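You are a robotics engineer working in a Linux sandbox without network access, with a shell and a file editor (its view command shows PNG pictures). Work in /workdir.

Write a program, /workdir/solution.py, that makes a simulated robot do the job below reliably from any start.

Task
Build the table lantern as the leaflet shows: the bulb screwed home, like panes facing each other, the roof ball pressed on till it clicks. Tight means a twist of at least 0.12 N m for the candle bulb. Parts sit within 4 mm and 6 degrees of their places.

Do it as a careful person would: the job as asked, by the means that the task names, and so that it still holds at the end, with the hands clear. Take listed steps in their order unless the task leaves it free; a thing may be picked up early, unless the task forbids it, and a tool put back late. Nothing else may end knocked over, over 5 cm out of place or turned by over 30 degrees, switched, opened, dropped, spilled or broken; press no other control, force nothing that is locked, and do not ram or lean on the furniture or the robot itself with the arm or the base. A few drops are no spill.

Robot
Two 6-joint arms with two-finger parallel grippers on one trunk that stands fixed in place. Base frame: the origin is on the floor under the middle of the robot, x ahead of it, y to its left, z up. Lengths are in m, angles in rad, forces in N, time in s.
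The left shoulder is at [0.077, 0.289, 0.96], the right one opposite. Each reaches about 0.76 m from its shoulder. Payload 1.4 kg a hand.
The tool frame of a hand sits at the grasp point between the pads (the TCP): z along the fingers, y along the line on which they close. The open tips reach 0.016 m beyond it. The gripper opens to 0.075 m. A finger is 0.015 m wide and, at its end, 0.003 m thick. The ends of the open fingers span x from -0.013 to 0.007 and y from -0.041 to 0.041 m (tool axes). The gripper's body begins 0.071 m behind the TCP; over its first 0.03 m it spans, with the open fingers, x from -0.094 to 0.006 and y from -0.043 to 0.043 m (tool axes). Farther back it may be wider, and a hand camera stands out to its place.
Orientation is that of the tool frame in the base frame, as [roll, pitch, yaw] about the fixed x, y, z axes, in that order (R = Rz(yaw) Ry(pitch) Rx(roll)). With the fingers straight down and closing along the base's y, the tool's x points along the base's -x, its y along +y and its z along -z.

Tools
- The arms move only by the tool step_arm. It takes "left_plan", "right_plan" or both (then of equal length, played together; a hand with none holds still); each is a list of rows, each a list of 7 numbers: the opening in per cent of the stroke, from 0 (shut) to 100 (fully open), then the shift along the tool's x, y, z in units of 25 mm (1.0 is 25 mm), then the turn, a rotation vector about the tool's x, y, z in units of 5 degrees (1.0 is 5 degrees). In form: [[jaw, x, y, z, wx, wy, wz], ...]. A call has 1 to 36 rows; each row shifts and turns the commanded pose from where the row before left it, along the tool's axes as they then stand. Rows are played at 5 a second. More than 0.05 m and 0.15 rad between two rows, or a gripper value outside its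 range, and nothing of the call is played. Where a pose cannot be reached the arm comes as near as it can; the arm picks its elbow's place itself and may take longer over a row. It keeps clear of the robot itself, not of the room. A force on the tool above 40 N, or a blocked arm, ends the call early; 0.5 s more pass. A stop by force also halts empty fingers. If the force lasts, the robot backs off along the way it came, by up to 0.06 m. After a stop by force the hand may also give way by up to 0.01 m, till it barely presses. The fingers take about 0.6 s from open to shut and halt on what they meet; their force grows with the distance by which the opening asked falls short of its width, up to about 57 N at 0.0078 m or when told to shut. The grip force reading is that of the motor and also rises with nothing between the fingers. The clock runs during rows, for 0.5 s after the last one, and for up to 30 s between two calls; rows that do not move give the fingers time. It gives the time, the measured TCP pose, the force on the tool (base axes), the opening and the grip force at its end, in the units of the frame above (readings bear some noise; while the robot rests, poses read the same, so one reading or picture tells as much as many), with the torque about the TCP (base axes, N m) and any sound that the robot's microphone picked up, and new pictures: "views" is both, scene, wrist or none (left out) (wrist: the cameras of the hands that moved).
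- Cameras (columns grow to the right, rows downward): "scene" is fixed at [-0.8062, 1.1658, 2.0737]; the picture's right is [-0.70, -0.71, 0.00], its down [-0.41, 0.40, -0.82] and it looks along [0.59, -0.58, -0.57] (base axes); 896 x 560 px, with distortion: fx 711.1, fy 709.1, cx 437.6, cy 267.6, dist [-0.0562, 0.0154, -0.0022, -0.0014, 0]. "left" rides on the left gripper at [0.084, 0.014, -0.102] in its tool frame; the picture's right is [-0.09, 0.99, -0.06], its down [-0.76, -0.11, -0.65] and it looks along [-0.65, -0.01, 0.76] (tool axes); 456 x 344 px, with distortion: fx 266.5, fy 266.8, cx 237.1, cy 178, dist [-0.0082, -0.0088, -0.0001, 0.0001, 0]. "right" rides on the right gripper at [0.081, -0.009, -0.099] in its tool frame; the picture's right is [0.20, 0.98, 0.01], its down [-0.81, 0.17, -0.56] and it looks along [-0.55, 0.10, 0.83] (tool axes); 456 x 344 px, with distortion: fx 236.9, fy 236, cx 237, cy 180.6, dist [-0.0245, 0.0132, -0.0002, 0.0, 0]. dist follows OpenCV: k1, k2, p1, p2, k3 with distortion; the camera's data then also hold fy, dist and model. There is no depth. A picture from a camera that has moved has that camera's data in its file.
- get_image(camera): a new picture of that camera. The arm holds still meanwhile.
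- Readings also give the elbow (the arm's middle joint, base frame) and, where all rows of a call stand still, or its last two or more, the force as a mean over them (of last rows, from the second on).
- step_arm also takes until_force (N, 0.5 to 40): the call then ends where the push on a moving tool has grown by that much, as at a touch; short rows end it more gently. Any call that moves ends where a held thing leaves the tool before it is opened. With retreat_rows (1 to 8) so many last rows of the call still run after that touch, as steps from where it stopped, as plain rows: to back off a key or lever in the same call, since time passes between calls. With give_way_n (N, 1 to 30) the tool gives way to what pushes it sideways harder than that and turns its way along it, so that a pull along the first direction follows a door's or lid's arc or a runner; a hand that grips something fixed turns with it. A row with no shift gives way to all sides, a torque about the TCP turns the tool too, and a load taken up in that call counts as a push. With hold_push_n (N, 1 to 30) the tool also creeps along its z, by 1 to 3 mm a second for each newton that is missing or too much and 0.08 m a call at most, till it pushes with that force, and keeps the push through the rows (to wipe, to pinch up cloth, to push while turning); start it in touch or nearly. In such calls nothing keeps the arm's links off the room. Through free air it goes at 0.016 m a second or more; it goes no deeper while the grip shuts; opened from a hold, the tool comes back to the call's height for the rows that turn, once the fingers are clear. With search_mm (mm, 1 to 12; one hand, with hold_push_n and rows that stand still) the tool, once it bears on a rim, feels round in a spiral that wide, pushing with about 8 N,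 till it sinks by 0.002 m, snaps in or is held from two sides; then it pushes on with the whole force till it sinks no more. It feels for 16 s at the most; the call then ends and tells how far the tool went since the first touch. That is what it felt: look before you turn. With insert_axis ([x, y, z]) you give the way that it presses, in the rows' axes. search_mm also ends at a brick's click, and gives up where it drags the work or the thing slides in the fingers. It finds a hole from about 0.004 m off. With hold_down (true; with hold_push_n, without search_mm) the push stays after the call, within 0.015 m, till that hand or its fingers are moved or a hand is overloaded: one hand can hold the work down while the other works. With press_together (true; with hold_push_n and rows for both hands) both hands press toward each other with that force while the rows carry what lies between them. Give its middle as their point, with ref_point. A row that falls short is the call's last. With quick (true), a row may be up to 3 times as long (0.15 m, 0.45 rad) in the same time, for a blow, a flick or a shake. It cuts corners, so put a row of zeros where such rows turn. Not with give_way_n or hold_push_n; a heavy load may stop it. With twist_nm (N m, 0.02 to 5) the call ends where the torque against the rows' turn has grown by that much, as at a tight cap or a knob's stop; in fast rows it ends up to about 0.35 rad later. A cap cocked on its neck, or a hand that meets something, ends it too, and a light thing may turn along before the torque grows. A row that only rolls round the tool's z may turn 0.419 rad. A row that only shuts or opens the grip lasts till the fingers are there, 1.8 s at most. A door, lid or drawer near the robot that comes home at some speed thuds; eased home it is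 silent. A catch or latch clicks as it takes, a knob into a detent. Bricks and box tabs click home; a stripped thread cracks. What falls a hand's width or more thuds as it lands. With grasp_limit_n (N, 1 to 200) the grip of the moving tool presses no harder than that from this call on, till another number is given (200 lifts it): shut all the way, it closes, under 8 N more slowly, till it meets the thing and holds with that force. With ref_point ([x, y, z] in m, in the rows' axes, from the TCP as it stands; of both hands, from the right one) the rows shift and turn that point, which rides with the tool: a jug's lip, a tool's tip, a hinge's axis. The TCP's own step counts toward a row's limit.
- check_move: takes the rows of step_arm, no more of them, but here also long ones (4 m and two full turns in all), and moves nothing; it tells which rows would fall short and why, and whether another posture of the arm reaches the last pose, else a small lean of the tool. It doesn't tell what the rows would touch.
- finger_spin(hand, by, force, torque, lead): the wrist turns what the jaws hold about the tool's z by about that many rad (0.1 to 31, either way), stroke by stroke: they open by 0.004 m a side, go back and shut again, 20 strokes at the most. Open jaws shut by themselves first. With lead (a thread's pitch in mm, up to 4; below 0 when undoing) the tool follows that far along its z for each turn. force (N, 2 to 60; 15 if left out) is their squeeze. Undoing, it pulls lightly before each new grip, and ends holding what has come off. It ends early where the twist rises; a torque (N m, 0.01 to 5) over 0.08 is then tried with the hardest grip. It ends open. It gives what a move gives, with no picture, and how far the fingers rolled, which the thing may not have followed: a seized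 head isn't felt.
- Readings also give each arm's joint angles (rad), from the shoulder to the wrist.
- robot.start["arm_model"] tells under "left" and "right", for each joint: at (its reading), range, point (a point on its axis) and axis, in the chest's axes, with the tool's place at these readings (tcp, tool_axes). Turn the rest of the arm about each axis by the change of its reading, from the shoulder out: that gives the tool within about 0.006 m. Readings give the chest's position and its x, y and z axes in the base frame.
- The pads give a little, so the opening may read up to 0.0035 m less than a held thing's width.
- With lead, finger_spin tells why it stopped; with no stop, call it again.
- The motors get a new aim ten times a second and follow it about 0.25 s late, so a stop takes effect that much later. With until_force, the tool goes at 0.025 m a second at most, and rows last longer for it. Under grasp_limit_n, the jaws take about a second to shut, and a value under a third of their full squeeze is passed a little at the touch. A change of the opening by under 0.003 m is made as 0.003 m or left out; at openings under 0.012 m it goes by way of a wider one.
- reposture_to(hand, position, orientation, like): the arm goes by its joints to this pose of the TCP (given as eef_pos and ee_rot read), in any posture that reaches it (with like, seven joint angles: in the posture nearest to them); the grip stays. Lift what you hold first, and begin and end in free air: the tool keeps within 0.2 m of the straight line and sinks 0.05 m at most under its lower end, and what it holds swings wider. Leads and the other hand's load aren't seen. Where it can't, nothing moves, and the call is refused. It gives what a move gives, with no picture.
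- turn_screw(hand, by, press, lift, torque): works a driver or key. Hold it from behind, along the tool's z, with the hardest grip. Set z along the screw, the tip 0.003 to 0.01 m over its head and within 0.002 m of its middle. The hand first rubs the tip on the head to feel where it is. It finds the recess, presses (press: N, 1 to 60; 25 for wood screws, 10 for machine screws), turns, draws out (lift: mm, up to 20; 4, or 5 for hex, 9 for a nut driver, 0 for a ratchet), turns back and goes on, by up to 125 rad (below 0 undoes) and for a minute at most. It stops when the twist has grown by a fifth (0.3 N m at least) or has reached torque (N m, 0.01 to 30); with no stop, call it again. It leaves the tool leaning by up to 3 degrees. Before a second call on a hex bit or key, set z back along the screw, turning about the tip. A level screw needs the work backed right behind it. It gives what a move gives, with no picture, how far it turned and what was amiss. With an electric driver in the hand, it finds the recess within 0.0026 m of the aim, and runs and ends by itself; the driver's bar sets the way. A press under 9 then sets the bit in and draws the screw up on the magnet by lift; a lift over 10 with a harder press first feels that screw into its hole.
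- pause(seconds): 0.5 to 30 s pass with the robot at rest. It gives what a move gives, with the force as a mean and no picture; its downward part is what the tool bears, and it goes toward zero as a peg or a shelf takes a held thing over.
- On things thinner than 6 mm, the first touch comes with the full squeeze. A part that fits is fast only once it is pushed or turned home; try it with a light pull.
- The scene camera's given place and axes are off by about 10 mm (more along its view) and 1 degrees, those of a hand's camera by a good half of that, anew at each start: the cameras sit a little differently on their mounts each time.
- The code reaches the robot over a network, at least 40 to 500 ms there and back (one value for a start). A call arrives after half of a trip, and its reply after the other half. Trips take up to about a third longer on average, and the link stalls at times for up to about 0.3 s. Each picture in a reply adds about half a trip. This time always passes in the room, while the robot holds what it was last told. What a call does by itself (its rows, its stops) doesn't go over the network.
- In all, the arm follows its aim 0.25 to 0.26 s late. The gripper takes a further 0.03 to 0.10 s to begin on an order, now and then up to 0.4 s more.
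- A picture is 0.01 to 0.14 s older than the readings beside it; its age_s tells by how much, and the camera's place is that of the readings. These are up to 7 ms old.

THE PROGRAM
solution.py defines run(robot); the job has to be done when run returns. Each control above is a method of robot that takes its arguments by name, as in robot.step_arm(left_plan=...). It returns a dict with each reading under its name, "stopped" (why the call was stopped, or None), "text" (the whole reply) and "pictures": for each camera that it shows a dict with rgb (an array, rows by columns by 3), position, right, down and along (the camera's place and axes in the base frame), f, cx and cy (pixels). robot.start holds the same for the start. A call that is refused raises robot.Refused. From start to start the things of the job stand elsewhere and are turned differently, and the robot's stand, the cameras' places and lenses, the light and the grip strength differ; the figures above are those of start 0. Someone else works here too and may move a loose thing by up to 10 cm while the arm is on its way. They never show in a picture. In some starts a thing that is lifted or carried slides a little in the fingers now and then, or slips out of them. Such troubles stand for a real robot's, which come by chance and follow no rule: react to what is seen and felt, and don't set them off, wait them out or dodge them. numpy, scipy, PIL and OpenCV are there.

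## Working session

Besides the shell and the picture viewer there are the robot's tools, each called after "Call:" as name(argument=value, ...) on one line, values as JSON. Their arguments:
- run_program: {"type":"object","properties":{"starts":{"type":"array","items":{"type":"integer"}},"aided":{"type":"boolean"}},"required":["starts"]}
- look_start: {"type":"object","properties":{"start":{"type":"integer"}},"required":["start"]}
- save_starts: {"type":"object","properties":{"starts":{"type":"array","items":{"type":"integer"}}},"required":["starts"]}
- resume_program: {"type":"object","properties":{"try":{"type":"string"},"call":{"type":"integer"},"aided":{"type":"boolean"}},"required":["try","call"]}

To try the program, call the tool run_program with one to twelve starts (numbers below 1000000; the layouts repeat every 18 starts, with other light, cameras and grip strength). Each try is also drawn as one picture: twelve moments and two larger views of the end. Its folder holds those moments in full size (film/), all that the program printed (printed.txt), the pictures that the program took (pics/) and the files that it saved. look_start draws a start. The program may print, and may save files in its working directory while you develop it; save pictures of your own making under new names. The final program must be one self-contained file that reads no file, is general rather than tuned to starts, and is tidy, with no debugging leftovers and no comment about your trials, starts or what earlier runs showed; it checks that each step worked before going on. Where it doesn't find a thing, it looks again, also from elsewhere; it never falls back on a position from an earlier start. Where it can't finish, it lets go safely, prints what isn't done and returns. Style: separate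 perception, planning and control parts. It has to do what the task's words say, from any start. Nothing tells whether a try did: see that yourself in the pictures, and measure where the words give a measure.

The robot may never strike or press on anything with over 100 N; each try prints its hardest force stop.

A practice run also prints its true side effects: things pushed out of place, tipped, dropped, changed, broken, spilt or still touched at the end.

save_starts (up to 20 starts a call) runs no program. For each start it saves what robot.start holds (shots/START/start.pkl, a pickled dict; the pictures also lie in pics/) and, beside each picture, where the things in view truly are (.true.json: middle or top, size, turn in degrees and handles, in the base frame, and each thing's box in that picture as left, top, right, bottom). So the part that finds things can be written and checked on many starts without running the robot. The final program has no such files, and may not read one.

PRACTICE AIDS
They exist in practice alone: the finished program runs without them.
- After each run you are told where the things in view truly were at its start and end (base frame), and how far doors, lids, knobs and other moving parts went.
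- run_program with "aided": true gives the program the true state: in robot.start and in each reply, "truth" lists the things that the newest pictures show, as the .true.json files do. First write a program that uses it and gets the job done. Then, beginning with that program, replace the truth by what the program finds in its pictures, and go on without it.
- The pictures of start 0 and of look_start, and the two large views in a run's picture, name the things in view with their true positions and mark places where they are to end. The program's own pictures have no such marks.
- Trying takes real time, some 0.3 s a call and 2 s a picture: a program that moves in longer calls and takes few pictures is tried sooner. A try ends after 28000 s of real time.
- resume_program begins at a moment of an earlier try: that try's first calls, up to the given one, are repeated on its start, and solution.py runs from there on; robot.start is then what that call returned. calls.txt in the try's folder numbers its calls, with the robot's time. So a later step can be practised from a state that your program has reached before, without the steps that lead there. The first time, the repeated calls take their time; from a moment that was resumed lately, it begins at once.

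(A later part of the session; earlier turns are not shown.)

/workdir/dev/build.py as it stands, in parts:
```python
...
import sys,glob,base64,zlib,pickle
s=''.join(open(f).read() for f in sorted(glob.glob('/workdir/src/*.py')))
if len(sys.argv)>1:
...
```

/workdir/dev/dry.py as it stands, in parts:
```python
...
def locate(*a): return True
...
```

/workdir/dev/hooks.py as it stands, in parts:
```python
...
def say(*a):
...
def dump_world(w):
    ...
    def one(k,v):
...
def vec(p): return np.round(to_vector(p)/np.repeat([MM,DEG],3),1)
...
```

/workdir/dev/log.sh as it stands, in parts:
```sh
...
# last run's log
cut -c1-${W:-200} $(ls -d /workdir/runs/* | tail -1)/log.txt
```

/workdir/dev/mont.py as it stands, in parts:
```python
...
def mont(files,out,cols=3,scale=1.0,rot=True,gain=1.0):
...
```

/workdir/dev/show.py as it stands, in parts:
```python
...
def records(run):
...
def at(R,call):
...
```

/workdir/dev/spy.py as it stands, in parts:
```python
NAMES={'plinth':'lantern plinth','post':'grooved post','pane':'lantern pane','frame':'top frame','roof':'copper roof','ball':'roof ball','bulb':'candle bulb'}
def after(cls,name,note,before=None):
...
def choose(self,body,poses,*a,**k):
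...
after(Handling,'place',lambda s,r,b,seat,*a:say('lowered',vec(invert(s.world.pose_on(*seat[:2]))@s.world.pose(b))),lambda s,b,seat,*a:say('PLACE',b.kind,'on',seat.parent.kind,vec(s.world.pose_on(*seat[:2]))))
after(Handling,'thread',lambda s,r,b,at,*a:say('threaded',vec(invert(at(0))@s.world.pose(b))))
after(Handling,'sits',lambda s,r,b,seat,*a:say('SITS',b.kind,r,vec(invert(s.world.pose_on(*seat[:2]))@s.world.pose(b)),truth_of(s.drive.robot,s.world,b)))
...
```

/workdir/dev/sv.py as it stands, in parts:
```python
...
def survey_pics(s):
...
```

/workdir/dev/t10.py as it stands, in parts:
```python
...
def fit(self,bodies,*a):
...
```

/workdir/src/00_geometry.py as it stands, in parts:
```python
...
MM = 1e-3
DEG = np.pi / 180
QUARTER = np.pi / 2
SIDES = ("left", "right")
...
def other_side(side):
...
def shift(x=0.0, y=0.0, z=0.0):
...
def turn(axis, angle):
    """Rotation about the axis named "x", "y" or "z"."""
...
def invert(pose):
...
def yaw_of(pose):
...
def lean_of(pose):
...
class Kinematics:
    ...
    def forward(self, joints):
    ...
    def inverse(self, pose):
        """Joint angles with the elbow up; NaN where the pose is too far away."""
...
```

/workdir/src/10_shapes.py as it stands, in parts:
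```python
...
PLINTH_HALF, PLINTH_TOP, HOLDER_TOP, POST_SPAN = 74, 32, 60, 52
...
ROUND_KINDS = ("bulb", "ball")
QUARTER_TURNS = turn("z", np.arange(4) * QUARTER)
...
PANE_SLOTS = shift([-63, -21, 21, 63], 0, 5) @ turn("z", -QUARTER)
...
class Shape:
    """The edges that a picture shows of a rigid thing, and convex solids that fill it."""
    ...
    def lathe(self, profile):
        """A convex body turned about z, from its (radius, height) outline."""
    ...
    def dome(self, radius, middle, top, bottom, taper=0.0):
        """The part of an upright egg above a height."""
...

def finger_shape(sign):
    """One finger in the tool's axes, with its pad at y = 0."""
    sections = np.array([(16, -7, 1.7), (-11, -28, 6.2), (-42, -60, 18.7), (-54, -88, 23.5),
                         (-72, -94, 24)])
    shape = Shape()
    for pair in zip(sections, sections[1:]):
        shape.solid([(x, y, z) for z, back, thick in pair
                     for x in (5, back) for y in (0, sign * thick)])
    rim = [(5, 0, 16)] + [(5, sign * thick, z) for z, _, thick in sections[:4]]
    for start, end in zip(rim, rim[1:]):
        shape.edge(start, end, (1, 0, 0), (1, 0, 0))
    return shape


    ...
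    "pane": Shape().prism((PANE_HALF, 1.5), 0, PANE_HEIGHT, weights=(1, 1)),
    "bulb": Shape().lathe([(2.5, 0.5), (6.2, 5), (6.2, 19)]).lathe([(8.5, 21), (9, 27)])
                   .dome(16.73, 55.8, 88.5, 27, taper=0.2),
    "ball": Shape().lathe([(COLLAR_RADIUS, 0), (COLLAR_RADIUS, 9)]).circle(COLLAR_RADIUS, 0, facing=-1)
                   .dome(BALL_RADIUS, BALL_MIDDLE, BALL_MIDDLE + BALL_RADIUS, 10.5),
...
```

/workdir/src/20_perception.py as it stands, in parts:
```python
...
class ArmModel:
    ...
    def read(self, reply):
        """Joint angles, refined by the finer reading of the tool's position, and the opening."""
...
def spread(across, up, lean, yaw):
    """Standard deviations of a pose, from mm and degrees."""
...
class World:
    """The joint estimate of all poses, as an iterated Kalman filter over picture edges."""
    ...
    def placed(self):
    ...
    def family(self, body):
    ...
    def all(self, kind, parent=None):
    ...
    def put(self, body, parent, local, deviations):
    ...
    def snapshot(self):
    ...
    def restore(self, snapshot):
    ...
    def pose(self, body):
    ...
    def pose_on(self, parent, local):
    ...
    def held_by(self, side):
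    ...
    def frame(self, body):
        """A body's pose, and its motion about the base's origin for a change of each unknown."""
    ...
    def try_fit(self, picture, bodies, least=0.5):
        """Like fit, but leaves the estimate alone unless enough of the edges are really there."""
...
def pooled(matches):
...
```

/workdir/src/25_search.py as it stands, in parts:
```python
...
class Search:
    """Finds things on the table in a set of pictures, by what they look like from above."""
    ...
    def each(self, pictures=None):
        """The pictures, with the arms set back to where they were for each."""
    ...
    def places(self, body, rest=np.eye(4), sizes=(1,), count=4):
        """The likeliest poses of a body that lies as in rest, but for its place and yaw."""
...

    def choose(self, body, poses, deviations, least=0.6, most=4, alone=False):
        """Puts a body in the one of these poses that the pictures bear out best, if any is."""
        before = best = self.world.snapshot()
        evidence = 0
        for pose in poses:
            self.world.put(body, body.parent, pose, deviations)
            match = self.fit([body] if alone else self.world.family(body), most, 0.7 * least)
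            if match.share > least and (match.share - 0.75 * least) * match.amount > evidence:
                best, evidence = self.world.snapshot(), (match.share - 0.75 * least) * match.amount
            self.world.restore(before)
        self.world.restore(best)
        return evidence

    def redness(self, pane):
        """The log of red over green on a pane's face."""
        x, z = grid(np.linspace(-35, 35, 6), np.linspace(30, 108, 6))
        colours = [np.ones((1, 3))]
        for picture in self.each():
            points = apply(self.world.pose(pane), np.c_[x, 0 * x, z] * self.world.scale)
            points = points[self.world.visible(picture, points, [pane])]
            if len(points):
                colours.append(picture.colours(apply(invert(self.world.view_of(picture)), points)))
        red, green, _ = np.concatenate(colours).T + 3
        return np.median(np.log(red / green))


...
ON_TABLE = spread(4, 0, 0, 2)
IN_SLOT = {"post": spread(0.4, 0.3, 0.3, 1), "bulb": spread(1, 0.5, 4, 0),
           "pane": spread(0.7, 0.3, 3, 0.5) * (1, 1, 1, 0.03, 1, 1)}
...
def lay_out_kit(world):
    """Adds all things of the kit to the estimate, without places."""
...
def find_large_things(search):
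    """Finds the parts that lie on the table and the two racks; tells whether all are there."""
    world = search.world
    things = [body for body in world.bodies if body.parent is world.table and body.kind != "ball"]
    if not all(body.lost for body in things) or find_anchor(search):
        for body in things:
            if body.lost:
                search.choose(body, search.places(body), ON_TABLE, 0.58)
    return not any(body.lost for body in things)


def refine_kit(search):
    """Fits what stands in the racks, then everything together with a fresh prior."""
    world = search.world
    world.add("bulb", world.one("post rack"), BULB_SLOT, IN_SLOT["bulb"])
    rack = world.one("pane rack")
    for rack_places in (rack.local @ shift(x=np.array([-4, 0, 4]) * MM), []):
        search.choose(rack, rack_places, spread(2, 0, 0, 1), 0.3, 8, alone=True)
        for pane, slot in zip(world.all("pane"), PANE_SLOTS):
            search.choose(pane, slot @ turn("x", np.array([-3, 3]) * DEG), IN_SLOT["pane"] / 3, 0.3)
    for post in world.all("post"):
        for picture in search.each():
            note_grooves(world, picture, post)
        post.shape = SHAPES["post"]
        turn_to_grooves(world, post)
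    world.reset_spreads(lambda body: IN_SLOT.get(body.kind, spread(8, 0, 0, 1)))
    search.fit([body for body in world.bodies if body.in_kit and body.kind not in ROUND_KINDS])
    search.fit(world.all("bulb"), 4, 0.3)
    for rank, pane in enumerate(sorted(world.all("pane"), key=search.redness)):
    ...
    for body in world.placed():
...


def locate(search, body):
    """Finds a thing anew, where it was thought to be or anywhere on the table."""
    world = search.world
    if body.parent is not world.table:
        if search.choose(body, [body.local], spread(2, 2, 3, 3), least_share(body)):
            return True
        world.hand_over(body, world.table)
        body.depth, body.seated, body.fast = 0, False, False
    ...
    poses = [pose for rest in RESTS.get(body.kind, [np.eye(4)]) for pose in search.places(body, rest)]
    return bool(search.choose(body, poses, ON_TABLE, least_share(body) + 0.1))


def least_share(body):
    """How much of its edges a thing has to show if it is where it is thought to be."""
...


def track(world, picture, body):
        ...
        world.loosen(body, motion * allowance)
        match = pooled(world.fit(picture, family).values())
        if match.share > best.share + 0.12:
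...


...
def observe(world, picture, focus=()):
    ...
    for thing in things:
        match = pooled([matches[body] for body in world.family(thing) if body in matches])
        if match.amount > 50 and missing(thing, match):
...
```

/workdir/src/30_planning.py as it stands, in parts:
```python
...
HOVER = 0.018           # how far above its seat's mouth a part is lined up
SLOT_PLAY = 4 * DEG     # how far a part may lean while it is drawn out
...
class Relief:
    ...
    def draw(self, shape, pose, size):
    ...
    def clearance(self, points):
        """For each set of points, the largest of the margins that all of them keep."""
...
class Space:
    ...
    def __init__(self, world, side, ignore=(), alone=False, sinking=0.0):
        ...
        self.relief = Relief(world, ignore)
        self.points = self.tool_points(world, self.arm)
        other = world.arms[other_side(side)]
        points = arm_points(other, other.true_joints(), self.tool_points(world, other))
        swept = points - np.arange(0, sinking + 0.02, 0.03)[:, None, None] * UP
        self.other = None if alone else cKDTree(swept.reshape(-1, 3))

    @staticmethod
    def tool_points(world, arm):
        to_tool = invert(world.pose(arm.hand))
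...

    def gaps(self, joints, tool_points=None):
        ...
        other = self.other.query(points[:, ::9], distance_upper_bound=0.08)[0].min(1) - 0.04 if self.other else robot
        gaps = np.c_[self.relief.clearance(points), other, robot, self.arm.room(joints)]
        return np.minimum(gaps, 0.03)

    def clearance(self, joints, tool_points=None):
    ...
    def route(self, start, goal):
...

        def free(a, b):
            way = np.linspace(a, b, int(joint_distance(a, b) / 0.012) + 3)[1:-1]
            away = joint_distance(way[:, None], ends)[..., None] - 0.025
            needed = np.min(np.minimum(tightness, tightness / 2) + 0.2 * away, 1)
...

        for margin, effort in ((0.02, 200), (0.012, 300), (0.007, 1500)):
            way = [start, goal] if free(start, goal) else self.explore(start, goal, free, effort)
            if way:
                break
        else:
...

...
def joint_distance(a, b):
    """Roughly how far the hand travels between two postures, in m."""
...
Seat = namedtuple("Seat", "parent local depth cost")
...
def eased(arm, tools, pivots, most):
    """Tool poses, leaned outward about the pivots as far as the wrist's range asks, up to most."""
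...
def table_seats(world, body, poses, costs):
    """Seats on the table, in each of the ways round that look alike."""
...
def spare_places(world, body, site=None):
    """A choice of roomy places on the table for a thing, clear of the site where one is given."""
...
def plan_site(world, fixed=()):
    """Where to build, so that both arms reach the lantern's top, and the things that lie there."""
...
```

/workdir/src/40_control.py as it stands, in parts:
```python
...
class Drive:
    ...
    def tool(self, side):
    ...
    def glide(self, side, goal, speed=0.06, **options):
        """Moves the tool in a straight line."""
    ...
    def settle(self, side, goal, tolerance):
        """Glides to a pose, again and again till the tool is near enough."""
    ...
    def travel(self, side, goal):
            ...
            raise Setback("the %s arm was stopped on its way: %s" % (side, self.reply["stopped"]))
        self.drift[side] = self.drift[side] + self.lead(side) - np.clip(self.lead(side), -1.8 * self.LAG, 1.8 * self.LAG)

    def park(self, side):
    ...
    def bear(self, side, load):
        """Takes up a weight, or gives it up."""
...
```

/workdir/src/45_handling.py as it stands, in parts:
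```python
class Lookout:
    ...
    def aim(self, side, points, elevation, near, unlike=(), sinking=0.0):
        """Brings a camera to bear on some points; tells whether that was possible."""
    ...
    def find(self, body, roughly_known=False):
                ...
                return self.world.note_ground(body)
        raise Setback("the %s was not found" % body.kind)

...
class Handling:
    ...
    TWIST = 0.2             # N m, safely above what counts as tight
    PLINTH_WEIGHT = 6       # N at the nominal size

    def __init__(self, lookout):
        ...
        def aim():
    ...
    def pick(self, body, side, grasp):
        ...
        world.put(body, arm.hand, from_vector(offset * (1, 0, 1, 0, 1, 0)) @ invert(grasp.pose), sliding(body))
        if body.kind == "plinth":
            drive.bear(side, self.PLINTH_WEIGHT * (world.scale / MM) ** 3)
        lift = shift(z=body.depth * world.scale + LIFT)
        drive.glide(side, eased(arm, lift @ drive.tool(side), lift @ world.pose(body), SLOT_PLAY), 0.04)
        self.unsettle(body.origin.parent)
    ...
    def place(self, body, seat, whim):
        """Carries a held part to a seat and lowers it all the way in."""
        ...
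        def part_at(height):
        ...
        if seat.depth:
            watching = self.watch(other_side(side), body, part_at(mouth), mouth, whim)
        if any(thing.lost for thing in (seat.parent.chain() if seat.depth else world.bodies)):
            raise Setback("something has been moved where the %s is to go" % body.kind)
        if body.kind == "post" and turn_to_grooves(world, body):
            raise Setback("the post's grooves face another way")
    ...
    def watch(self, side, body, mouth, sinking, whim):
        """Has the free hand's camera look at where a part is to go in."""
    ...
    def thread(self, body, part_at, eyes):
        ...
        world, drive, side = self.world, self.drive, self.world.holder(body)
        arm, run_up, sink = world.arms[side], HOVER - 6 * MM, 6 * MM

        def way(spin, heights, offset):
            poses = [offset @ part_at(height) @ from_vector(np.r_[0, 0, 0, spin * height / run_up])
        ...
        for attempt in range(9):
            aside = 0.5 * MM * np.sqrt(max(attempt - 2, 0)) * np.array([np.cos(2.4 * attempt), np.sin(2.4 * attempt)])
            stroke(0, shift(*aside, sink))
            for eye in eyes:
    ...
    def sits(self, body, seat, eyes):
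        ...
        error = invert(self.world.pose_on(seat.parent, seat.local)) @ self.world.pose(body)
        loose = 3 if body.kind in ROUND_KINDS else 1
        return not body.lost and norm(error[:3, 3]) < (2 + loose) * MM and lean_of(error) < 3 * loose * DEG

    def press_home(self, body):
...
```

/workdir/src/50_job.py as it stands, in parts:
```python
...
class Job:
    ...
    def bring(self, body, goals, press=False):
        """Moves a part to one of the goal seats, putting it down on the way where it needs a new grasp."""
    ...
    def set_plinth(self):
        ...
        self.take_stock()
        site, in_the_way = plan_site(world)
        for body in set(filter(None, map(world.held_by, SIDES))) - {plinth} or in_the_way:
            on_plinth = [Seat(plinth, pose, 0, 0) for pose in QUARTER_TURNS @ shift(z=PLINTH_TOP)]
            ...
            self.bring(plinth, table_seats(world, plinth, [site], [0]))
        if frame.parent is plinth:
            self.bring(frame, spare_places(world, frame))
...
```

View /workdir/dev/a.png

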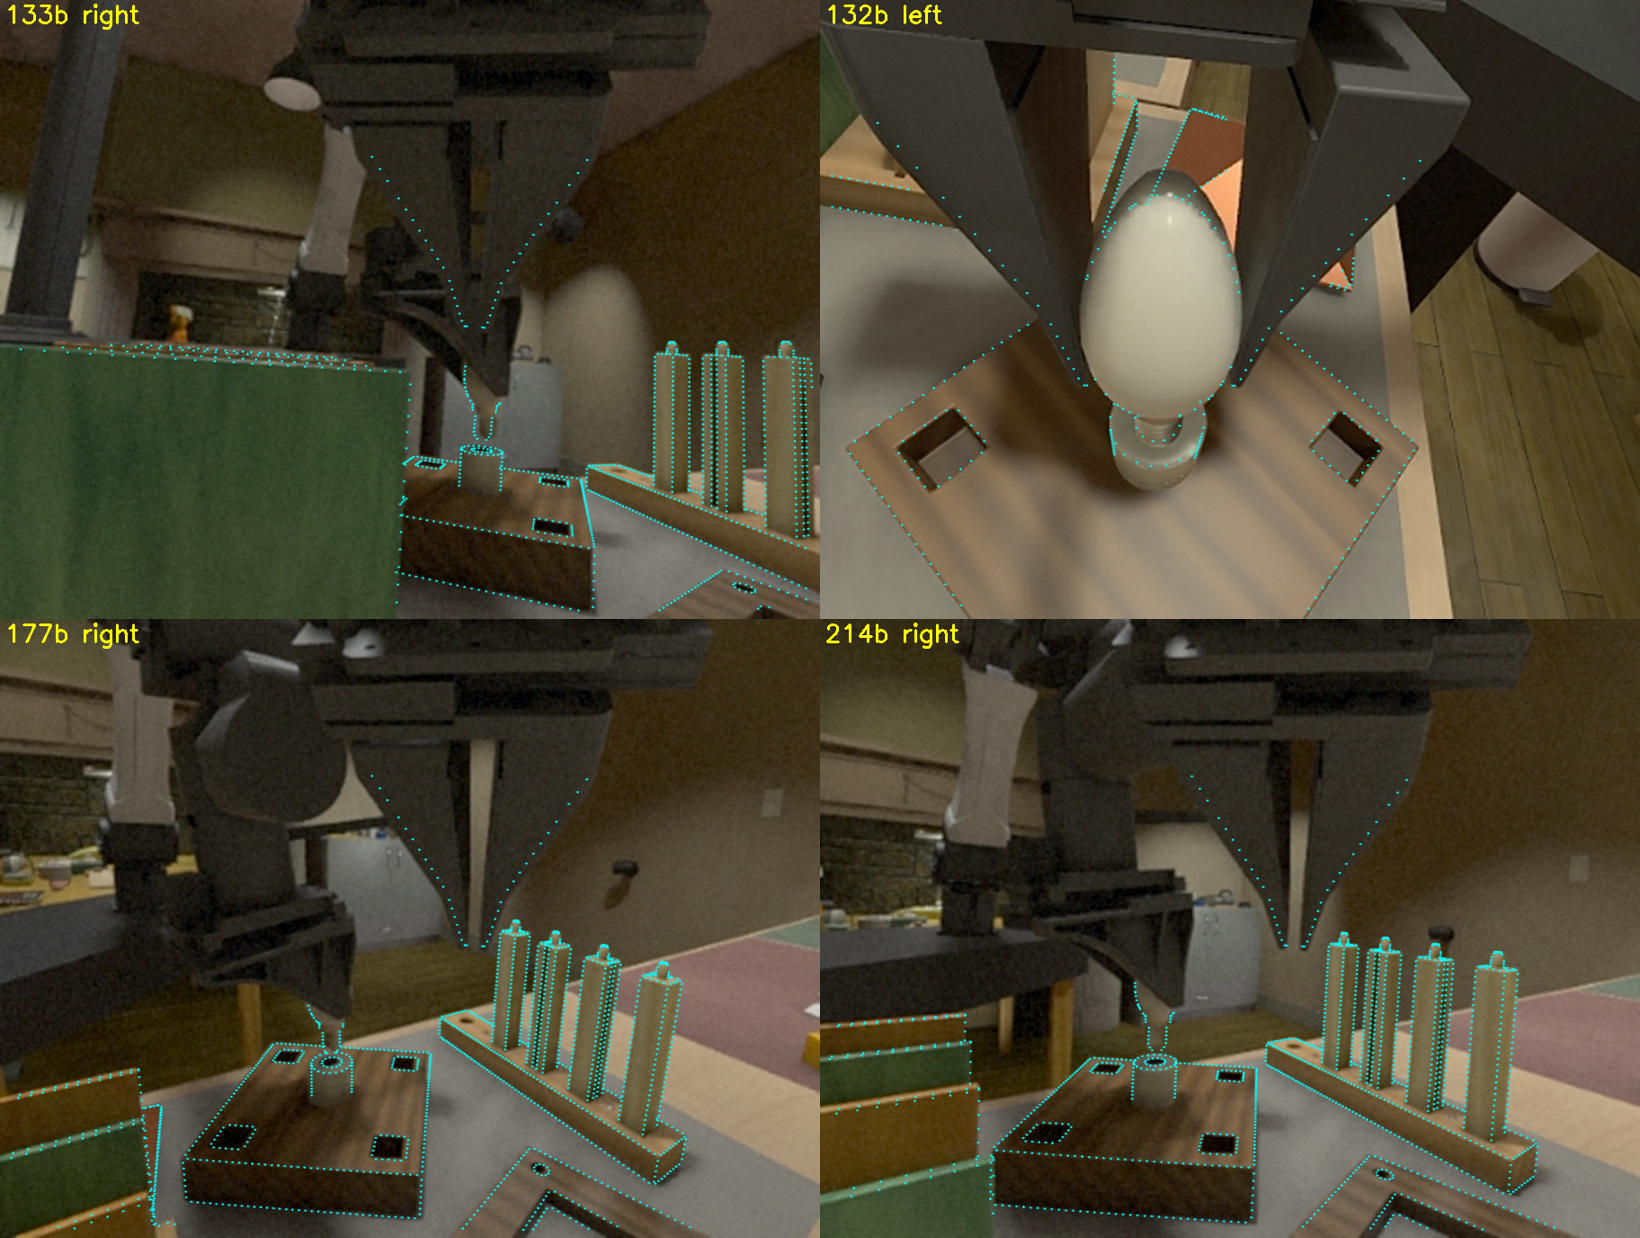

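```bash
cd /workdir && cat > dev/ed.py <<'EOF'
import glob
def sub(old,new,count=1):
    hits=[f for f in sorted(glob.glob('/workdir/src/*.py')) if old in open(f).read()]
    assert hits,('not found',old[:70])
    n=sum(open(f).read().count(old) for f in hits);assert n==count,(n,old[:70])
    for f in hits:
        s=open(f).read();open(f,'w').write(s.replace(old,new))
def between(a,b,new):
    """replace from the start of a up to (not including) b; b=None: end of file"""
    hits=[f for f in sorted(glob.glob('/workdir/src/*.py')) if a in open(f).read()];assert len(hits)==1,(hits,a)
    s=open(hits[0]).read();assert s.count(a)==1,a;i=s.index(a);j=s.index(b,i+len(a)) if b else len(s);open(hits[0],'w').write(s[:i]+new+s[j:])
EOF
cat > /tmp/e.py <<'EOF'
import sys;sys.path.insert(0,'/workdir/dev')
from ed import *
# A
sub("def choose(self, body, poses, deviations, least=0.6, most=4, alone=False):","def choose(self, body, poses, deviations, least=0.6, most=4):")
sub("self.fit([body] if alone else self.world.family(body), most, 0.7 * least)","self.fit(telling(self.world, body), most, 0.7 * least)")
between('''    rack = world.one("pane rack")
    for rack_places''','''    for post in world.all("post"):
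        for picture''','''    for _, (pane, slot) in itertools.product(range(2), zip(world.all("pane"), PANE_SLOTS)):
        search.choose(pane, slot @ turn("x", np.array([-3, 3]) * DEG), IN_SLOT["pane"] / 3, 0.3)
''')
sub('''def least_share(body):''','''def telling(world, body):
    """A thing and those things on it whose edges show clearly whether it is in its place."""
    return [body] + [part for part in world.family(body)
                     if part is not body and not part.lost and part.kind not in ("pane",) + ROUND_KINDS]


def verdict(world, body, matches):
    return pooled([matches[part] for part in telling(world, body) if part in matches])


def least_share(body):''')
sub("match = pooled(world.fit(picture, family).values())","match = verdict(world, body, world.fit(picture, family))")
sub("match = pooled([matches[body] for body in world.family(thing) if body in matches])","match = verdict(world, thing, matches)")
sub('''        if search.choose(body, [body.local], spread(2, 2, 3, 3), least_share(body)):
            return True
''','''        if search.choose(body, [body.local], spread(2, 2, 3, 3) if body.depth else 3 * ON_TABLE, least_share(body)):
            return True
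''')
# F
sub('''    "bulb": Shape().lathe([(2.5, 0.5), (6.2, 5), (6.2, 19)]).lathe([(8.5, 21), (9, 27)])
                   .dome(16.73, 55.8, 88.5, 27, taper=0.2),
''','''    "bulb": bulb_shape(),
''')
sub('''def finger_shape(sign):''','''def bulb_shape():
    """The tip's outline is left out, as a shadow across the tip looks just like it."""
    shape = Shape().lathe([(2.5, 0.5), (6.2, 5), (6.2, 19)]).lathe([(8.5, 21), (9, 27)])
    shape.dome(16.73, 55.8, 88.5, 27, taper=0.2)
    shape.rings = shape.rings[shape.rings[:, 1] < 72]
    return shape


def finger_shape(sign):''')
sub('''            aside = 0.5 * MM * np.sqrt(max(attempt - 2, 0)) * np.array([np.cos(2.4 * attempt), np.sin(2.4 * attempt)])
''','''            aside = play * np.sqrt(max(attempt - 2, 0)) * turn("z", 2.4 * attempt)[:2, 0]
''')
sub('''        arm, run_up, sink = world.arms[side], HOVER - 6 * MM, 6 * MM
''','''        arm, run_up, sink = world.arms[side], HOVER - 6 * MM, 6 * MM
        play = {"bulb": 1.8, "ball": 1.0}.get(body.kind, 0.5) * MM
''')
# B
sub('''            way = [start, goal] if free(start, goal) else self.explore(start, goal, free, effort)
            if way:
''','''            way = (next((arch for arch in self.arches(ends) if all(map(free, arch, arch[1:]))), None)
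                   or self.explore(start, goal, free, effort))
            if way:
''')
sub('''    @staticmethod
    def explore(''','''    def arches(self, ends):
        """The direct way, then ever higher ones that rise straight up from one end and drop to the other."""
        yield list(ends)
        tools = self.arm.kinematics.forward(ends)
        heights = tools[:, 2, 3]
        for level in np.arange(heights.min() + 0.025, heights.max() + 0.22, 0.025):
            raised = shift(z=np.maximum(level - heights, 0)) @ tools
            over = self.arm.kinematics.inverse(eased(self.arm, raised, raised, 36 * DEG))
            if (self.arm.room(over) > 0).all() and abs(over - ends).max() < 1.5:
                yield [ends[0], *over, ends[1]]

    @staticmethod
    def explore(''')
sub('''        self.points = self.tool_points(world, self.arm)
''','''        self.points = self.tool_points(world, self.arm)
        held = world.held_by(side)
        self.tray = held.local if held and len(world.family(held)) > 1 else None     # has to stay level
''')
sub('''        gaps = np.c_[self.relief.clearance(points), other, robot, self.arm.room(joints)]
''','''        room = self.arm.room(joints)
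        if self.tray is not None:
            room = np.minimum(room, 11 * DEG - lean_of(self.arm.kinematics.forward(joints) @ self.tray))
        gaps = np.c_[self.relief.clearance(points), other, robot, room]
''')
sub('''            way = np.linspace(a, b, int(joint_distance(a, b) / 0.012) + 3)[1:-1]
''','''            way = np.linspace(a, b, int(joint_distance(a, b) / 0.012) + 3)[1:-1]
''')
# C
sub('''        self.drift[side] = self.drift[side] + self.lead(side) - np.clip(self.lead(side), -1.8 * self.LAG, 1.8 * self.LAG)
''','''        self.note_drift(side)

    def note_drift(self, side):
        """In free air, a lag beyond what friction explains comes from a load or from a stray aim."""
        lead = self.lead(side)
        self.drift[side] = self.drift[side] + lead - np.clip(lead, -1.8 * self.LAG, 1.8 * self.LAG)

    def hoist(self, side, goal):
        """Lifts the tool to a pose, allowing for more weight as long as it stays below."""
        for _ in range(3):
            self.glide(side, goal, 0.04)
            short = (goal - self.tool(side))[2, 3]
            if short < 4 * MM:
                return
            self.loads[side] += min(150 * short, 1.5)
''')
sub('''        if body.kind == "plinth":
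            drive.bear(side, self.PLINTH_WEIGHT * (world.scale / MM) ** 3)
''','''        drive.bear(side, sum(self.WEIGHTS.get(part.kind, 0.2) for part in world.family(body)) * (world.scale / MM) ** 3)
''')
sub('''    PLINTH_WEIGHT = 6       # N at the nominal size
''','''    WEIGHTS = {"plinth": 6.5, "frame": 1.0, "roof": 1.0}        # N at the nominal size
''')
sub("drive.glide(side, eased(arm, lift @ drive.tool(side), lift @ world.pose(body), SLOT_PLAY), 0.04)","drive.hoist(side, eased(arm, lift @ drive.tool(side), lift @ world.pose(body), SLOT_PLAY))")
# D
sub('''            watching = self.watch(other_side(side), body, part_at(mouth), mouth, whim)
''','''            watching = self.watch(other_side(side), body, part_at(mouth), mouth, whim)
        else:
            drive.settle(side, part_at(HOVER) @ invert(body.local), 5 * MM)
''')
sub('''        loose = 3 if body.kind in ROUND_KINDS else 1
        return not body.lost and norm(error[:3, 3]) < (2 + loose) * MM and lean_of(error) < 3 * loose * DEG
''','''        loose = 12 if not seat.depth else 3 if body.kind in ROUND_KINDS else 1
        return not body.lost and norm(error[:3, 3]) < (2 + loose) * MM and lean_of(error) < 3 * loose * DEG
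''')
between('''        site, in_the_way = plan_site(world)
''','''        if frame.parent is plinth:''','''        if not plinth.seated:
            site, in_the_way = plan_site(world)
            for body in set(filter(None, map(world.held_by, SIDES))) - {plinth} or in_the_way:
                on_plinth = [Seat(plinth, pose, 0, 0) for pose in QUARTER_TURNS @ shift(z=PLINTH_TOP)]
                self.bring(body, spare_places(world, body, site) or on_plinth * (body is frame))
            self.bring(plinth, table_seats(world, plinth, [site], [0]))
            plinth.seated = True
''')
EOF
python /tmp/e.py && cat > dev/sum.py <<'EOF'
"""python dev/sum.py 028 : compact summary of the logs"""
import sys,glob,re
for d in sorted(glob.glob(f'/workdir/runs/{sys.argv[1]}_*'),key=lambda d:int(d.split('start')[1])):
    if len(sys.argv)>2 and d.split('start')[1] not in sys.argv[2:]: continue
    out=[];pokes=0;lost=set()
    try: L=open(d+'/log.txt').read().split('\n')
    except FileNotFoundError: continue
    for l in L:
        m=re.match(r'\[(\d+)\] (.*)',l)
        if not m:
            if 'Error' in l: out.append('CRASH '+l[:120])
            continue
        c,t=m.groups();w=t.split()
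        if w[0]=='STEP': out.append('|%s@%s'%(w[1],c))
        elif w[0]=='REACH': out.append(w[1][:2]+w[2][0].upper()+t.split('tilt ')[1].split()[0])
        elif w[0]=='PLACE': out.append('>'+w[3][:2]);pokes=0
        elif w[0]=='POKE': pokes+=1
        elif w[0]=='threaded': out[-1]+='x%d'%pokes
        elif w[0]=='SETBACK': out.append('{%s: %s}'%(c,t[8:].replace('the ','')[:44]))
        elif w[0]=='REFUSED': out.append('{%s: %s}'%(c,t[:80]))
        elif w[0]=='look':
            now=set(re.findall(r'LOST:(\w+(?: rack)?)',t))
            out+=['LOST:%s@%s'%(k,c) for k in now-lost];lost=now
        elif '!!' in t and 'torque against' not in t and 'the torque' not in t: out.append('<%s: %s>'%(c,t.split('!!',1)[1][:70]))
    print(d.split('_')[-1],*out,'END@'+c)
EOF
cat >> dev/spy.py <<'EOF'
after(Drive,'send',None,lambda s,side,aims,**k:say('POKE') if sys._getframe(2).f_code.co_name=='stroke' and sys._getframe(2).f_locals['bottom']<0 else None)
import sys
EOF
cd dev && (python t10.py 0 1 2 3 4 5 6 7 8 | cut -c1-260 > o1.txt & python t10.py 9 10 11 12 13 14 15 16 17 | cut -c1-260 > o2.txt; wait; cat o1.txt o2.txt | sed -e 's/fr .* po [0-9./]* pa/ pa/')
```

```text
0 True 21s  pa 0.87/212 pa 0.44/211 bu 0.80/82 [3, 0, 2, 3] [336.9 -42.4  -0.    0.    0.   16.7]
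1 True 22s  pa 0.92/224 pa 0.49/193 bu 0.83/77 [3, 0, 2, 3] [291.2 -35.1  -0.    0.   -0.   82.9]
2 True 31s  pa 0.72/154 pa 0.87/213 pa 0.21/237 bu 0.82/73 [3, 0,
3 True 23s  pa 0.94/217 pa 0.49/203 bu 0.79/90 [3, 0, 2, 2] [334.2 -33.9   0.   -0.    0.   -3.7]
4 False 18s  pa 0.56/259 pa 0.54/208 bu 0.81/91 [3, 0, 2, 3] [303.3  14.3   0.   -0.   -0.    2.9]
5 True 21s  pa 0.96/183 pa 0.52/159 pa 0.49/183 bu 0.90/75 [3, 0, 2, 2] [275.  -55.5  -0.   -0.   -0.   78.8]
6 True 25s  pa 0.92/209 pa 0.34/228 bu 0.90/95 [3, 0, 2, 3] [340.8  81.3  -0.   -0.   -0.   16.8]
7 True 23s  pa 0.92/210 pa 0.51/174 bu 0.86/89 [3, 0, 2, 3] [302.7  10.6  -0.    0.    0.    1.8]
8 True 27s  pa 0.85/184 pa 0.44/152 bu 0.80/93 [3, 0, 2, 3] [ 323.6 -271.4  
9 True 22s  pa 0.79/263 pa 0.44/216 bu 0.88/72 [3, 0, 2, 2] [465.3 157.3   0.    0.    0.   47.4]
10 True 25s  pa 0.88/223 pa 0.50/238 bu 0.89/76 [3, 0, 2, 3] [449.7 129.4   0.   -0.    0.   50.1]
11 True 22s  pa 0.62/152 pa 0.92/170 pa 0.91/171 bu 0.82/71 [3, 0, 2, 3] [406.9 -86.    0.    0.    0.   81.7]
12 True 22s  pa 0.84/234 pa 0.54/225 bu 0.78/88 [2, 0, 2, 3] [400.5 -45.9   0.    0.    0.   52.7]
13 True 23s  pa 0.95/196 pa 0.54/175 pa 0.34/192 bu 0.82/86 [3, 0, 2, 3] [316.7 -78.9   0.   -0.   -0.   77.6]
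14 False 19s  pa 0.43/225 pa 0.46/213 bu 0.68/93 [3, 0, 2, 3] [318.6  46.   -0.   -0.   -0.    2. ]
15 True 23s  pa 0.91/205 bu 0.87/94 [3, 0, 2, 3] [303.7   4.7  -0.   -0.   -0.    6.2]
16 True 23s  pa 0.95/190 pa 0.48/189 bu 0.87/68 [3, 0, 2, 3] [301.  -90.4  -0.    0.    0.   67.8]
17 True 23s  pa 0.75/225 pa 0.46/234 bu 0.84/77 [3, 0, 2, 3] [446.4 185.5  -0.    0.    0.   51.6]
```

```bash
cd /workdir/dev && cat sv.py && cat > u2.py <<'EOF'
from sv import *
for s in map(int,sys.argv[1:]):
    st,w,P,T=survey_pics(s);P=[P[i] for i in (2,3,9,10,8,15,13,6,4,11,5,12,7,14,0,1)]
    S=Search(w,P)
    for p in S.each(): w.try_fit(p,w.arms[p.side].fingers)
    lay_out_kit(w);ok=find_large_things(S);b=w.one('pane rack')
    print(np.mean([t['centre'] for t in T if t['name']=='lantern pane'],0)*1e3,vec(w.pose(w.one('frame'))),[t['centre'] for t in T if t['name']=='top frame'])
    before=w.snapshot()
    for pose in S.places(b):
        for dx in (-6,0,6):
            w.put(b,b.parent,pose@shift(dx*MM),ON_TABLE);m=S.fit([b],4,0.4);print(vec(pose),dx,np.round(m,2),vec(b.local));w.restore(before)
        w.put(b,b.parent,pose,ON_TABLE);m=S.fit(w.family(b),4,0.4);print('fam',np.round(m,2),vec(b.local));w.restore(before)
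EOF
python u2.py 4 14
```

```text
from show import *
def survey_rec(s): return records('%s_start%d'%('025' if s<12 else '026',s))
def survey_pics(s):
    R=survey_rec(s);w=World(R[0][1])
    P=pics_of(w,[R[0][1]])+[Picture(sd,r['pictures'][sd],d['readings']) for c,r,d in R[1:] for sd in SIDES if sd in r['pictures']]
    T={}
    for r in R:
        for t in r[1].get('truth') or []:
            if 'centre' in t: T[(t['name'],*np.round(t['centre'][:2],2))]=t
    return R[0][1],w,P,list(T.values())
if __name__=='__main__':
    st,w,P,T=survey_pics(int(sys.argv[1]));mont([p.rgb for p in P],'/workdir/dev/a.png',4,0.9)
def world_of(s):
    f=f'/workdir/dev/worlds/s{s}.pkl'
    if not os.path.exists(f): pickle.dump(slim(survey_rec(s)[0][1]),open(f,'wb'))
    w=load_world(pickle.load(open(f,'rb')),pickle.load(open(f'/workdir/dev/worlds/w{s}.pkl','rb')))
    w.take_readings({h:(np.array([-0.35,0,1.6,1.25,1.57,0]),0.02) for h in SIDES});return w
[ 499.25 -215.25  803.  ] [302.2  12.1 743.1  -0.    0.2   3.1] [[0.306, 0.013, 0.744]]
[ 501.  -213.     0.     0.     0.     3.9] -6 [  0.55 262.81] [ 497.5 -215.     0.     0.     0.     3.8]
[ 501.  -213.     0.     0.     0.     3.9] 0 [  0.56 259.2 ] [ 506.4 -214.1    0.     0.     0.     4.3]
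[ 501.  -213.     0.     0.     0.     3.9] 6 [  0.58 252.41] [ 503.5 -214.1    0.     0.     0.     5.6]
fam [   0.48 1232.45] [ 503.1 -214.1    0.     0.    -0.     5.6]
[ 459.  -216.     0.     0.     0.     3.9] -6 [  0.49 204.71] [ 453.1 -217.7    0.     0.     0.     5.7]
[ 459.  -216.     0.     0.     0.     3.9] 0 [  0.54 208.11] [ 457.7 -217.3    0.     0.     0.     5.7]
[ 459.  -216.     0.     0.     0.     3.9] 6 [  0.5  220.97] [ 464.2 -217.6    0.     0.     0.     5.5]
fam [   0.49 1211.37] [ 459.7 -217.8    0.    -0.    -0.     5.6]
[ 489.5  -201.25  805.  ] [319.7  46.9 746.2   0.    0.3   2.5] [[0.319, 0.049, 0.75]]
[ 489. -207.    0.    0.    0.    0.] -6 [  0.59 232.94] [ 481.9 -206.2    0.     0.     0.     1.3]
[ 489. -207.    0.    0.    0.    0.] 0 [  0.43 225.45] [ 491.3 -206.8    0.     0.     0.     0.1]
[ 489. -207.    0.    0.    0.    0.] 6 [  0.56 221.97] [ 497.2 -206.6    0.     0.     0.     0.6]
fam [   0.57 1058.73] [ 489.6 -207.8    0.     0.    -0.     1.3]
[ 450. -207.    0.    0.    0.    0.] -6 [  0.47 206.77] [ 443.5 -207.2    0.     0.     0.     1.5]
[ 450. -207.    0.    0.    0.    0.] 0 [  0.46 213.36] [ 451.3 -207.     0.     0.     0.     1.5]
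[ 450. -207.    0.    0.    0.    0.] 6 [  0.49 212.76] [ 455.1 -206.9    0.     0.     0.     1.5]
fam [   0.43 1096.6 ] [ 449.4 -206.4   -0.     0.    -0.     1.7]
```

```bash
cd /workdir/dev && cat > u2.py <<'EOF'
from sv import *
ims=[]
for s in map(int,sys.argv[1:]):
    st,w,P,T=survey_pics(s);P=[P[i] for i in (2,3,9,10,8,15,13,6,4,11,5,12,7,14,0,1)]
    S=Search(w,P)
    for p in S.each(): w.try_fit(p,w.arms[p.side].fingers)
    lay_out_kit(w);ok=find_large_things(S);b=w.one('pane rack')
    w.put(b,b.parent,S.places(b)[0],ON_TABLE);print(w.scale)
    _t=World.try_fit
    def tf(self,p,bs,l):
        m=_t(self,p,bs,l);print(m.values());ims.append(draw(w,p,2,w.placed()));return m
    World.try_fit=tf;S.fit([b],2,0.4);World.try_fit=_t
mont(ims,'a.png',2,0.9,rot=False)
EOF
python u2.py 4 14
```

```text
0.001031131193289264
dict_values([Match(share=np.float64(0.5374680916860547), amount=np.float64(85.60794665678036))])
dict_values([Match(share=np.float64(0.4812159883959983), amount=np.float64(66.2260919434533))])
0.0009835856290738465
dict_values([Match(share=np.float64(0.5056526358264302), amount=np.float64(69.82246525528907))])
dict_values([Match(share=np.float64(0.26041821055762376), amount=np.float64(56.82722611873582))])
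```

View /workdir/dev/a.png

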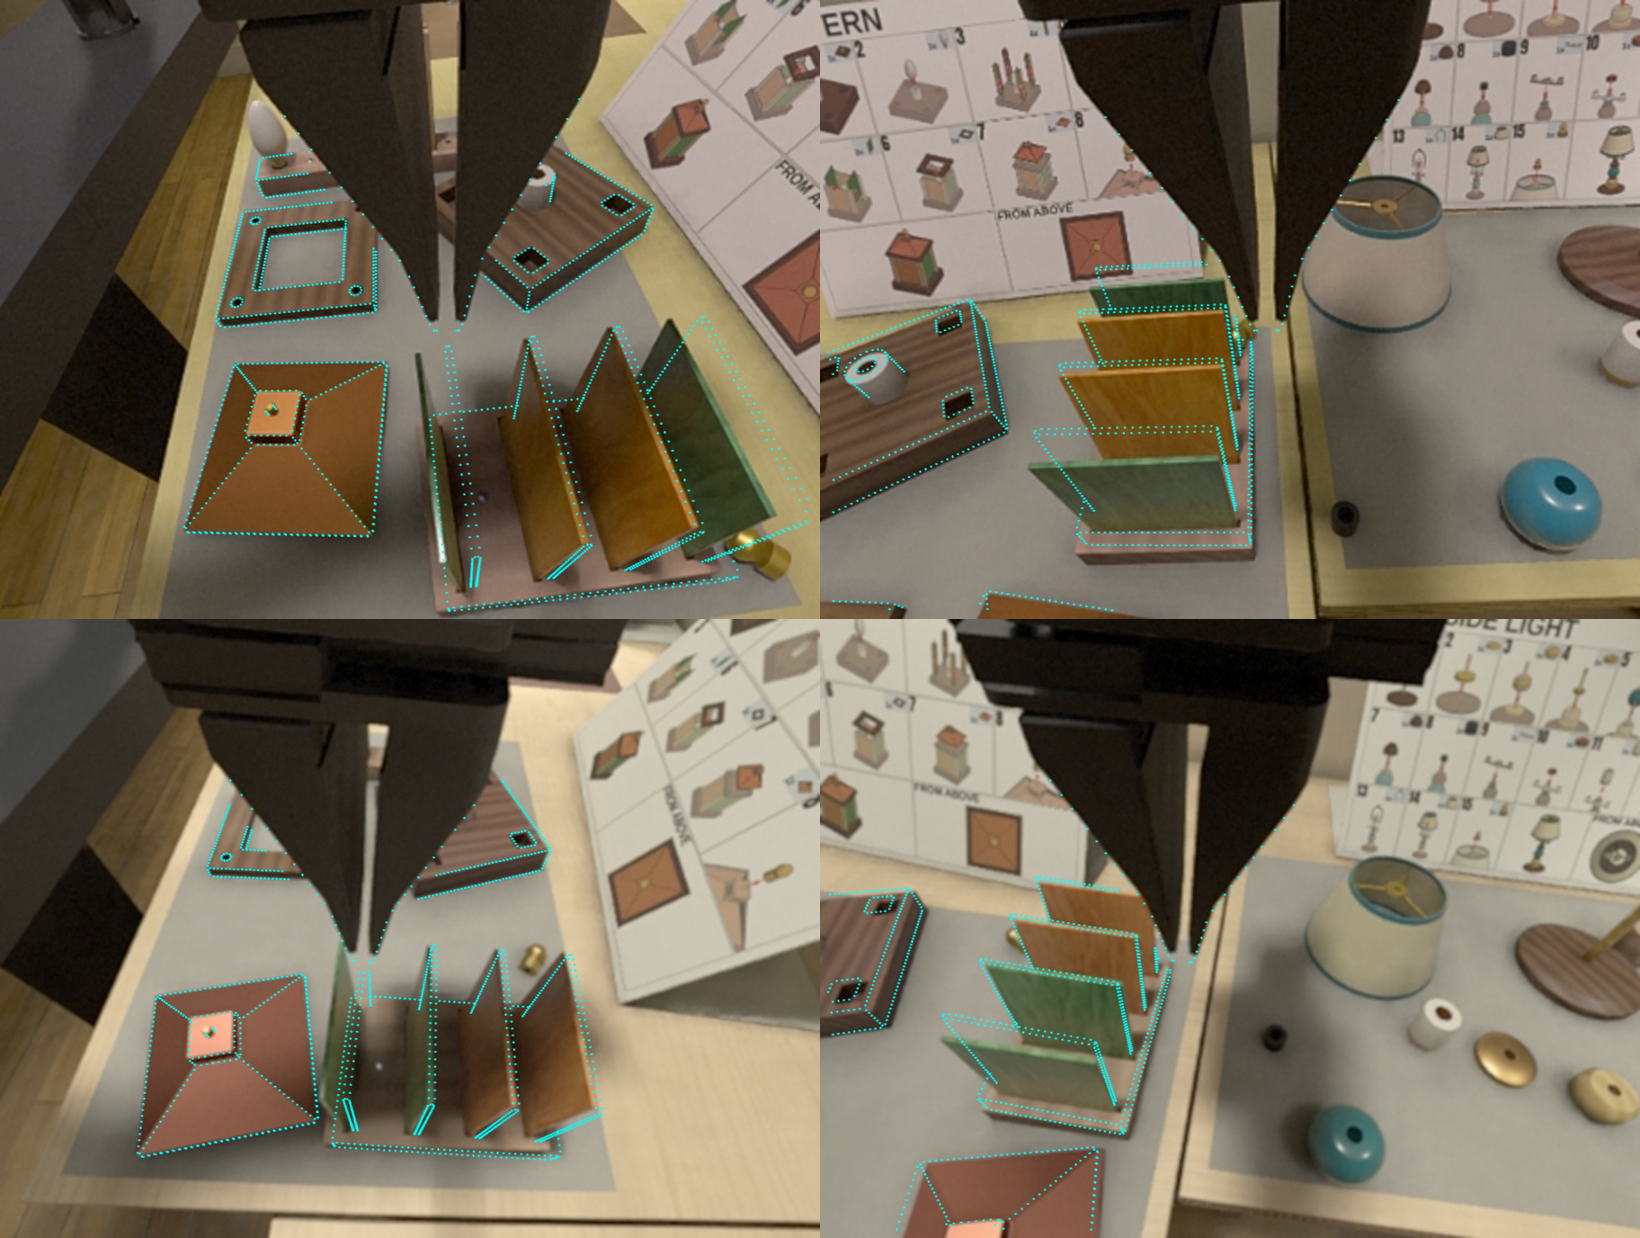

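```bash
cd /workdir && cat > /tmp/e.py <<'EOF'
import sys;sys.path.insert(0,'/workdir/dev')
from ed import *
sub('''            match = self.fit(telling(self.world, body), most, 0.7 * least)
''','''            panes = self.lean_panes(body) if body.kind == "pane rack" else []
            match = self.fit(telling(self.world, body) + panes, most, 0.7 * least)
''')
sub('''    def redness(self, pane):''','''    def lean_panes(self, rack):
        """Finds against which side of its slot each pane in the rack leans."""
        panes = self.world.all("pane", rack)
        for pane in panes:
            upright = PANE_SLOTS[abs(PANE_SLOTS - pane.local)[:, 0, 3].argmin()]
            self.choose(pane, upright @ turn("x", np.array([-3, 3]) * DEG), IN_SLOT["pane"] / 3, 0.3, 3)
        return panes

    def redness(self, pane):''')
between('''    for _, (pane, slot) in itertools.product(range(2)''','''    for post in world.all("post"):
        for picture''','''    search.lean_panes(world.one("pane rack"))
''')
sub("                search.choose(body, search.places(body), ON_TABLE, 0.58)\n","                locate(search, body)\n")
sub('''    return bool(search.choose(body, poses, ON_TABLE, least_share(body) + 0.1))
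''','''    if body.kind == "pane rack":        # the panes' lean leaves its place along the row in doubt
        poses = [pose @ shift(x * MM) for pose in poses[:2] for x in range(-8, 9, 4)]
        return bool(search.choose(body, poses, spread(1.5, 0, 0, 1.5), least_share(body)))
    return bool(search.choose(body, poses, ON_TABLE, least_share(body) + 0.1))
''')
EOF
python /tmp/e.py; cd dev; cat > t10.py <<'EOF'
from sv import *
LOG=[]
_fit=Search.fit
def fit(self,bodies,*a):
    m=_fit(self,bodies,*a)
    if bodies[0].kind=='pane rack': LOG.append('%.2f'%m[0])
    return m
Search.fit=fit
def L(): 
    s=' '.join(LOG);LOG.clear();return s
for s in sys.argv[1:]:
    t0=time.time()
    if s.isdigit():
        st,w,P,T=survey_pics(int(s));P=[P[i] for i in (2,3,9,10,8,15,13,6,4,11,5,12,7,14,0,1)]
    else:
        R=records(s);w=World(R[0][1]);P=[at(R,r[0])[1] for r in R[1:11]];P=[p for a in zip(P[:5],P[5:]) for p in a];T=list({(t['name'],*t['centre'][:2]):t for r in R[1:11] for t in r[1]['truth'] if 'centre' in t}.values())
    S=Search(w,P)
    for p in S.each(): w.try_fit(p,w.arms[p.side].fingers)
    lay_out_kit(w);ok=find_large_things(S);l=L();refine_kit(S);L()
    ball=w.one('ball');locate(S,ball)
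    tp=np.array([t['centre'] for t in T if t['name']=='lantern pane']);e=[]
    for b in w.all('pane'):
        c=w.pose_on(b,shift(z=58))[:3,3];e.append((c-tp[norm(tp-c,axis=1).argmin()])@w.pose(b.parent)[:3,0]*1e3)
    print(s,ok,'%.0fs'%(time.time()-t0),l,np.round(e),[round(yaw_of(b.local)/QUARTER)%4 for b in w.all('post')])
    if s.isdigit(): pickle.dump(dump_world(w),open(f'/workdir/dev/worlds/w{s}.pkl','wb'))
EOF
(python t10.py 0 1 2 3 4 5 6 7 8 027_start2 027_start1 | cut -c1-260 > o1.txt & python t10.py 9 10 11 12 13 14 15 16 17 027_start13 027_start9| cut -c1-260 > o2.txt; wait; cat o1.txt o2.txt)
```

```text
0 True 32s 0.86 0.86 0.86 0.73 0.72 0.66 0.65 0.55 0.44 0.49 [4. 4. 4. 4.] [3, 0, 2, 3]
1 True 33s 0.72 0.77 0.76 0.86 0.87 0.54 0.56 0.68 0.66 0.70 [5. 4. 4. 3.] [3, 0, 2, 3]
2 True 43s 0.33 0.49 0.49 0.56 0.63 0.87 0.86 0.86 0.60 0.65 [6. 6. 6. 6.] [3, 0, 2, 3]
3 True 34s 0.86 0.86 0.86 0.86 0.78 0.50 0.49 0.63 0.63 0.65 [7. 6. 6. 6.] [3, 0, 2, 3]
4 True 34s 0.83 0.82 0.82 0.81 0.73 0.62 0.61 0.61 0.63 0.60 [-1. -2. -2. -1.] [3, 0, 2, 3]
5 True 32s 0.86 0.86 0.86 0.65 0.62 0.64 0.63 0.63 0.63 0.32 [-8. -8. -8. -8.] [3, 0, 2, 2]
6 True 36s 0.91 0.91 0.91 0.87 0.66 0.60 0.61 0.59 0.46 0.43 [ -9. -10. -10. -10.] [3, 0, 2, 3]
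7 True 34s 0.87 0.85 0.85 0.85 0.79 0.65 0.65 0.66 0.65 0.54 [-15. -16. -15. -16.] [3, 0, 2, 3]
8 True 37s 0.71 0.71 0.70 0.70 0.66 0.46 0.47 0.49 0.49 0.35 [-0. -0. -0. -0.] [3, 0, 2, 3]
027_start2 True 26s 0.89 0.90 0.90 0.89 0.89 0.50 0.50 0.52 0.62 0.66 [5. 5. 5. 5.] [3, 3, 2, 0]
027_start1 True 25s 0.64 0.73 0.83 0.84 0.86 0.57 0.57 0.57 0.66 0.60 [4. 3. 3. 2.] [3, 0, 2, 3]
9 True 34s 0.76 0.78 0.78 0.75 0.64 0.36 0.40 0.66 0.66 0.39 [-5. -5. -6. -5.] [3, 0, 2, 2]
10 True 36s 0.73 0.82 0.82 0.82 0.81 0.49 0.55 0.54 0.60 0.61 [14. 14. 14. 15.] [3, 0, 2, 3]
11 True 33s 0.36 0.46 0.46 0.45 0.42 0.62 0.72 0.73 0.78 0.54 [-4. -5. -5. -5.] [3, 0, 2, 3]
12 True 34s 0.72 0.76 0.81 0.82 0.80 0.37 0.52 0.59 0.62 0.61 [-3. -3. -2. -2.] [2, 0, 2, 3]
13 True 34s 0.73 0.88 0.87 0.78 0.59 0.51 0.51 0.67 0.64 0.61 [-6. -6. -5. -5.] [3, 0, 2, 3]
14 True 35s 0.82 0.81 0.81 0.79 0.74 0.59 0.60 0.58 0.57 0.38 [-6. -5. -5. -5.] [3, 0, 2, 3]
15 True 27s 0.86 0.86 0.86 0.85 0.82 [7. 7. 7. 6.] [3, 0, 2, 3]
16 True 34s 0.57 0.65 0.59 0.78 0.75 0.52 0.54 0.55 0.63 0.63 [6. 6. 6. 6.] [3, 0, 2, 3]
17 True 35s 0.72 0.85 0.86 0.85 0.75 0.52 0.53 0.63 0.63 0.63 [6. 7. 5. 5.] [3, 0, 2, 3]
027_start13 True 28s 0.74 0.86 0.85 0.85 0.66 0.47 0.48 0.65 0.68 0.68 [-5. -5. -5. -5.] [3, 0, 2, 3]
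027_start9 True 27s 0.83 0.77 0.80 0.77 0.68 0.41 0.46 0.50 0.49 0.45 [-5. -5. -5. -5.] [3, 0, 2, 3]
```

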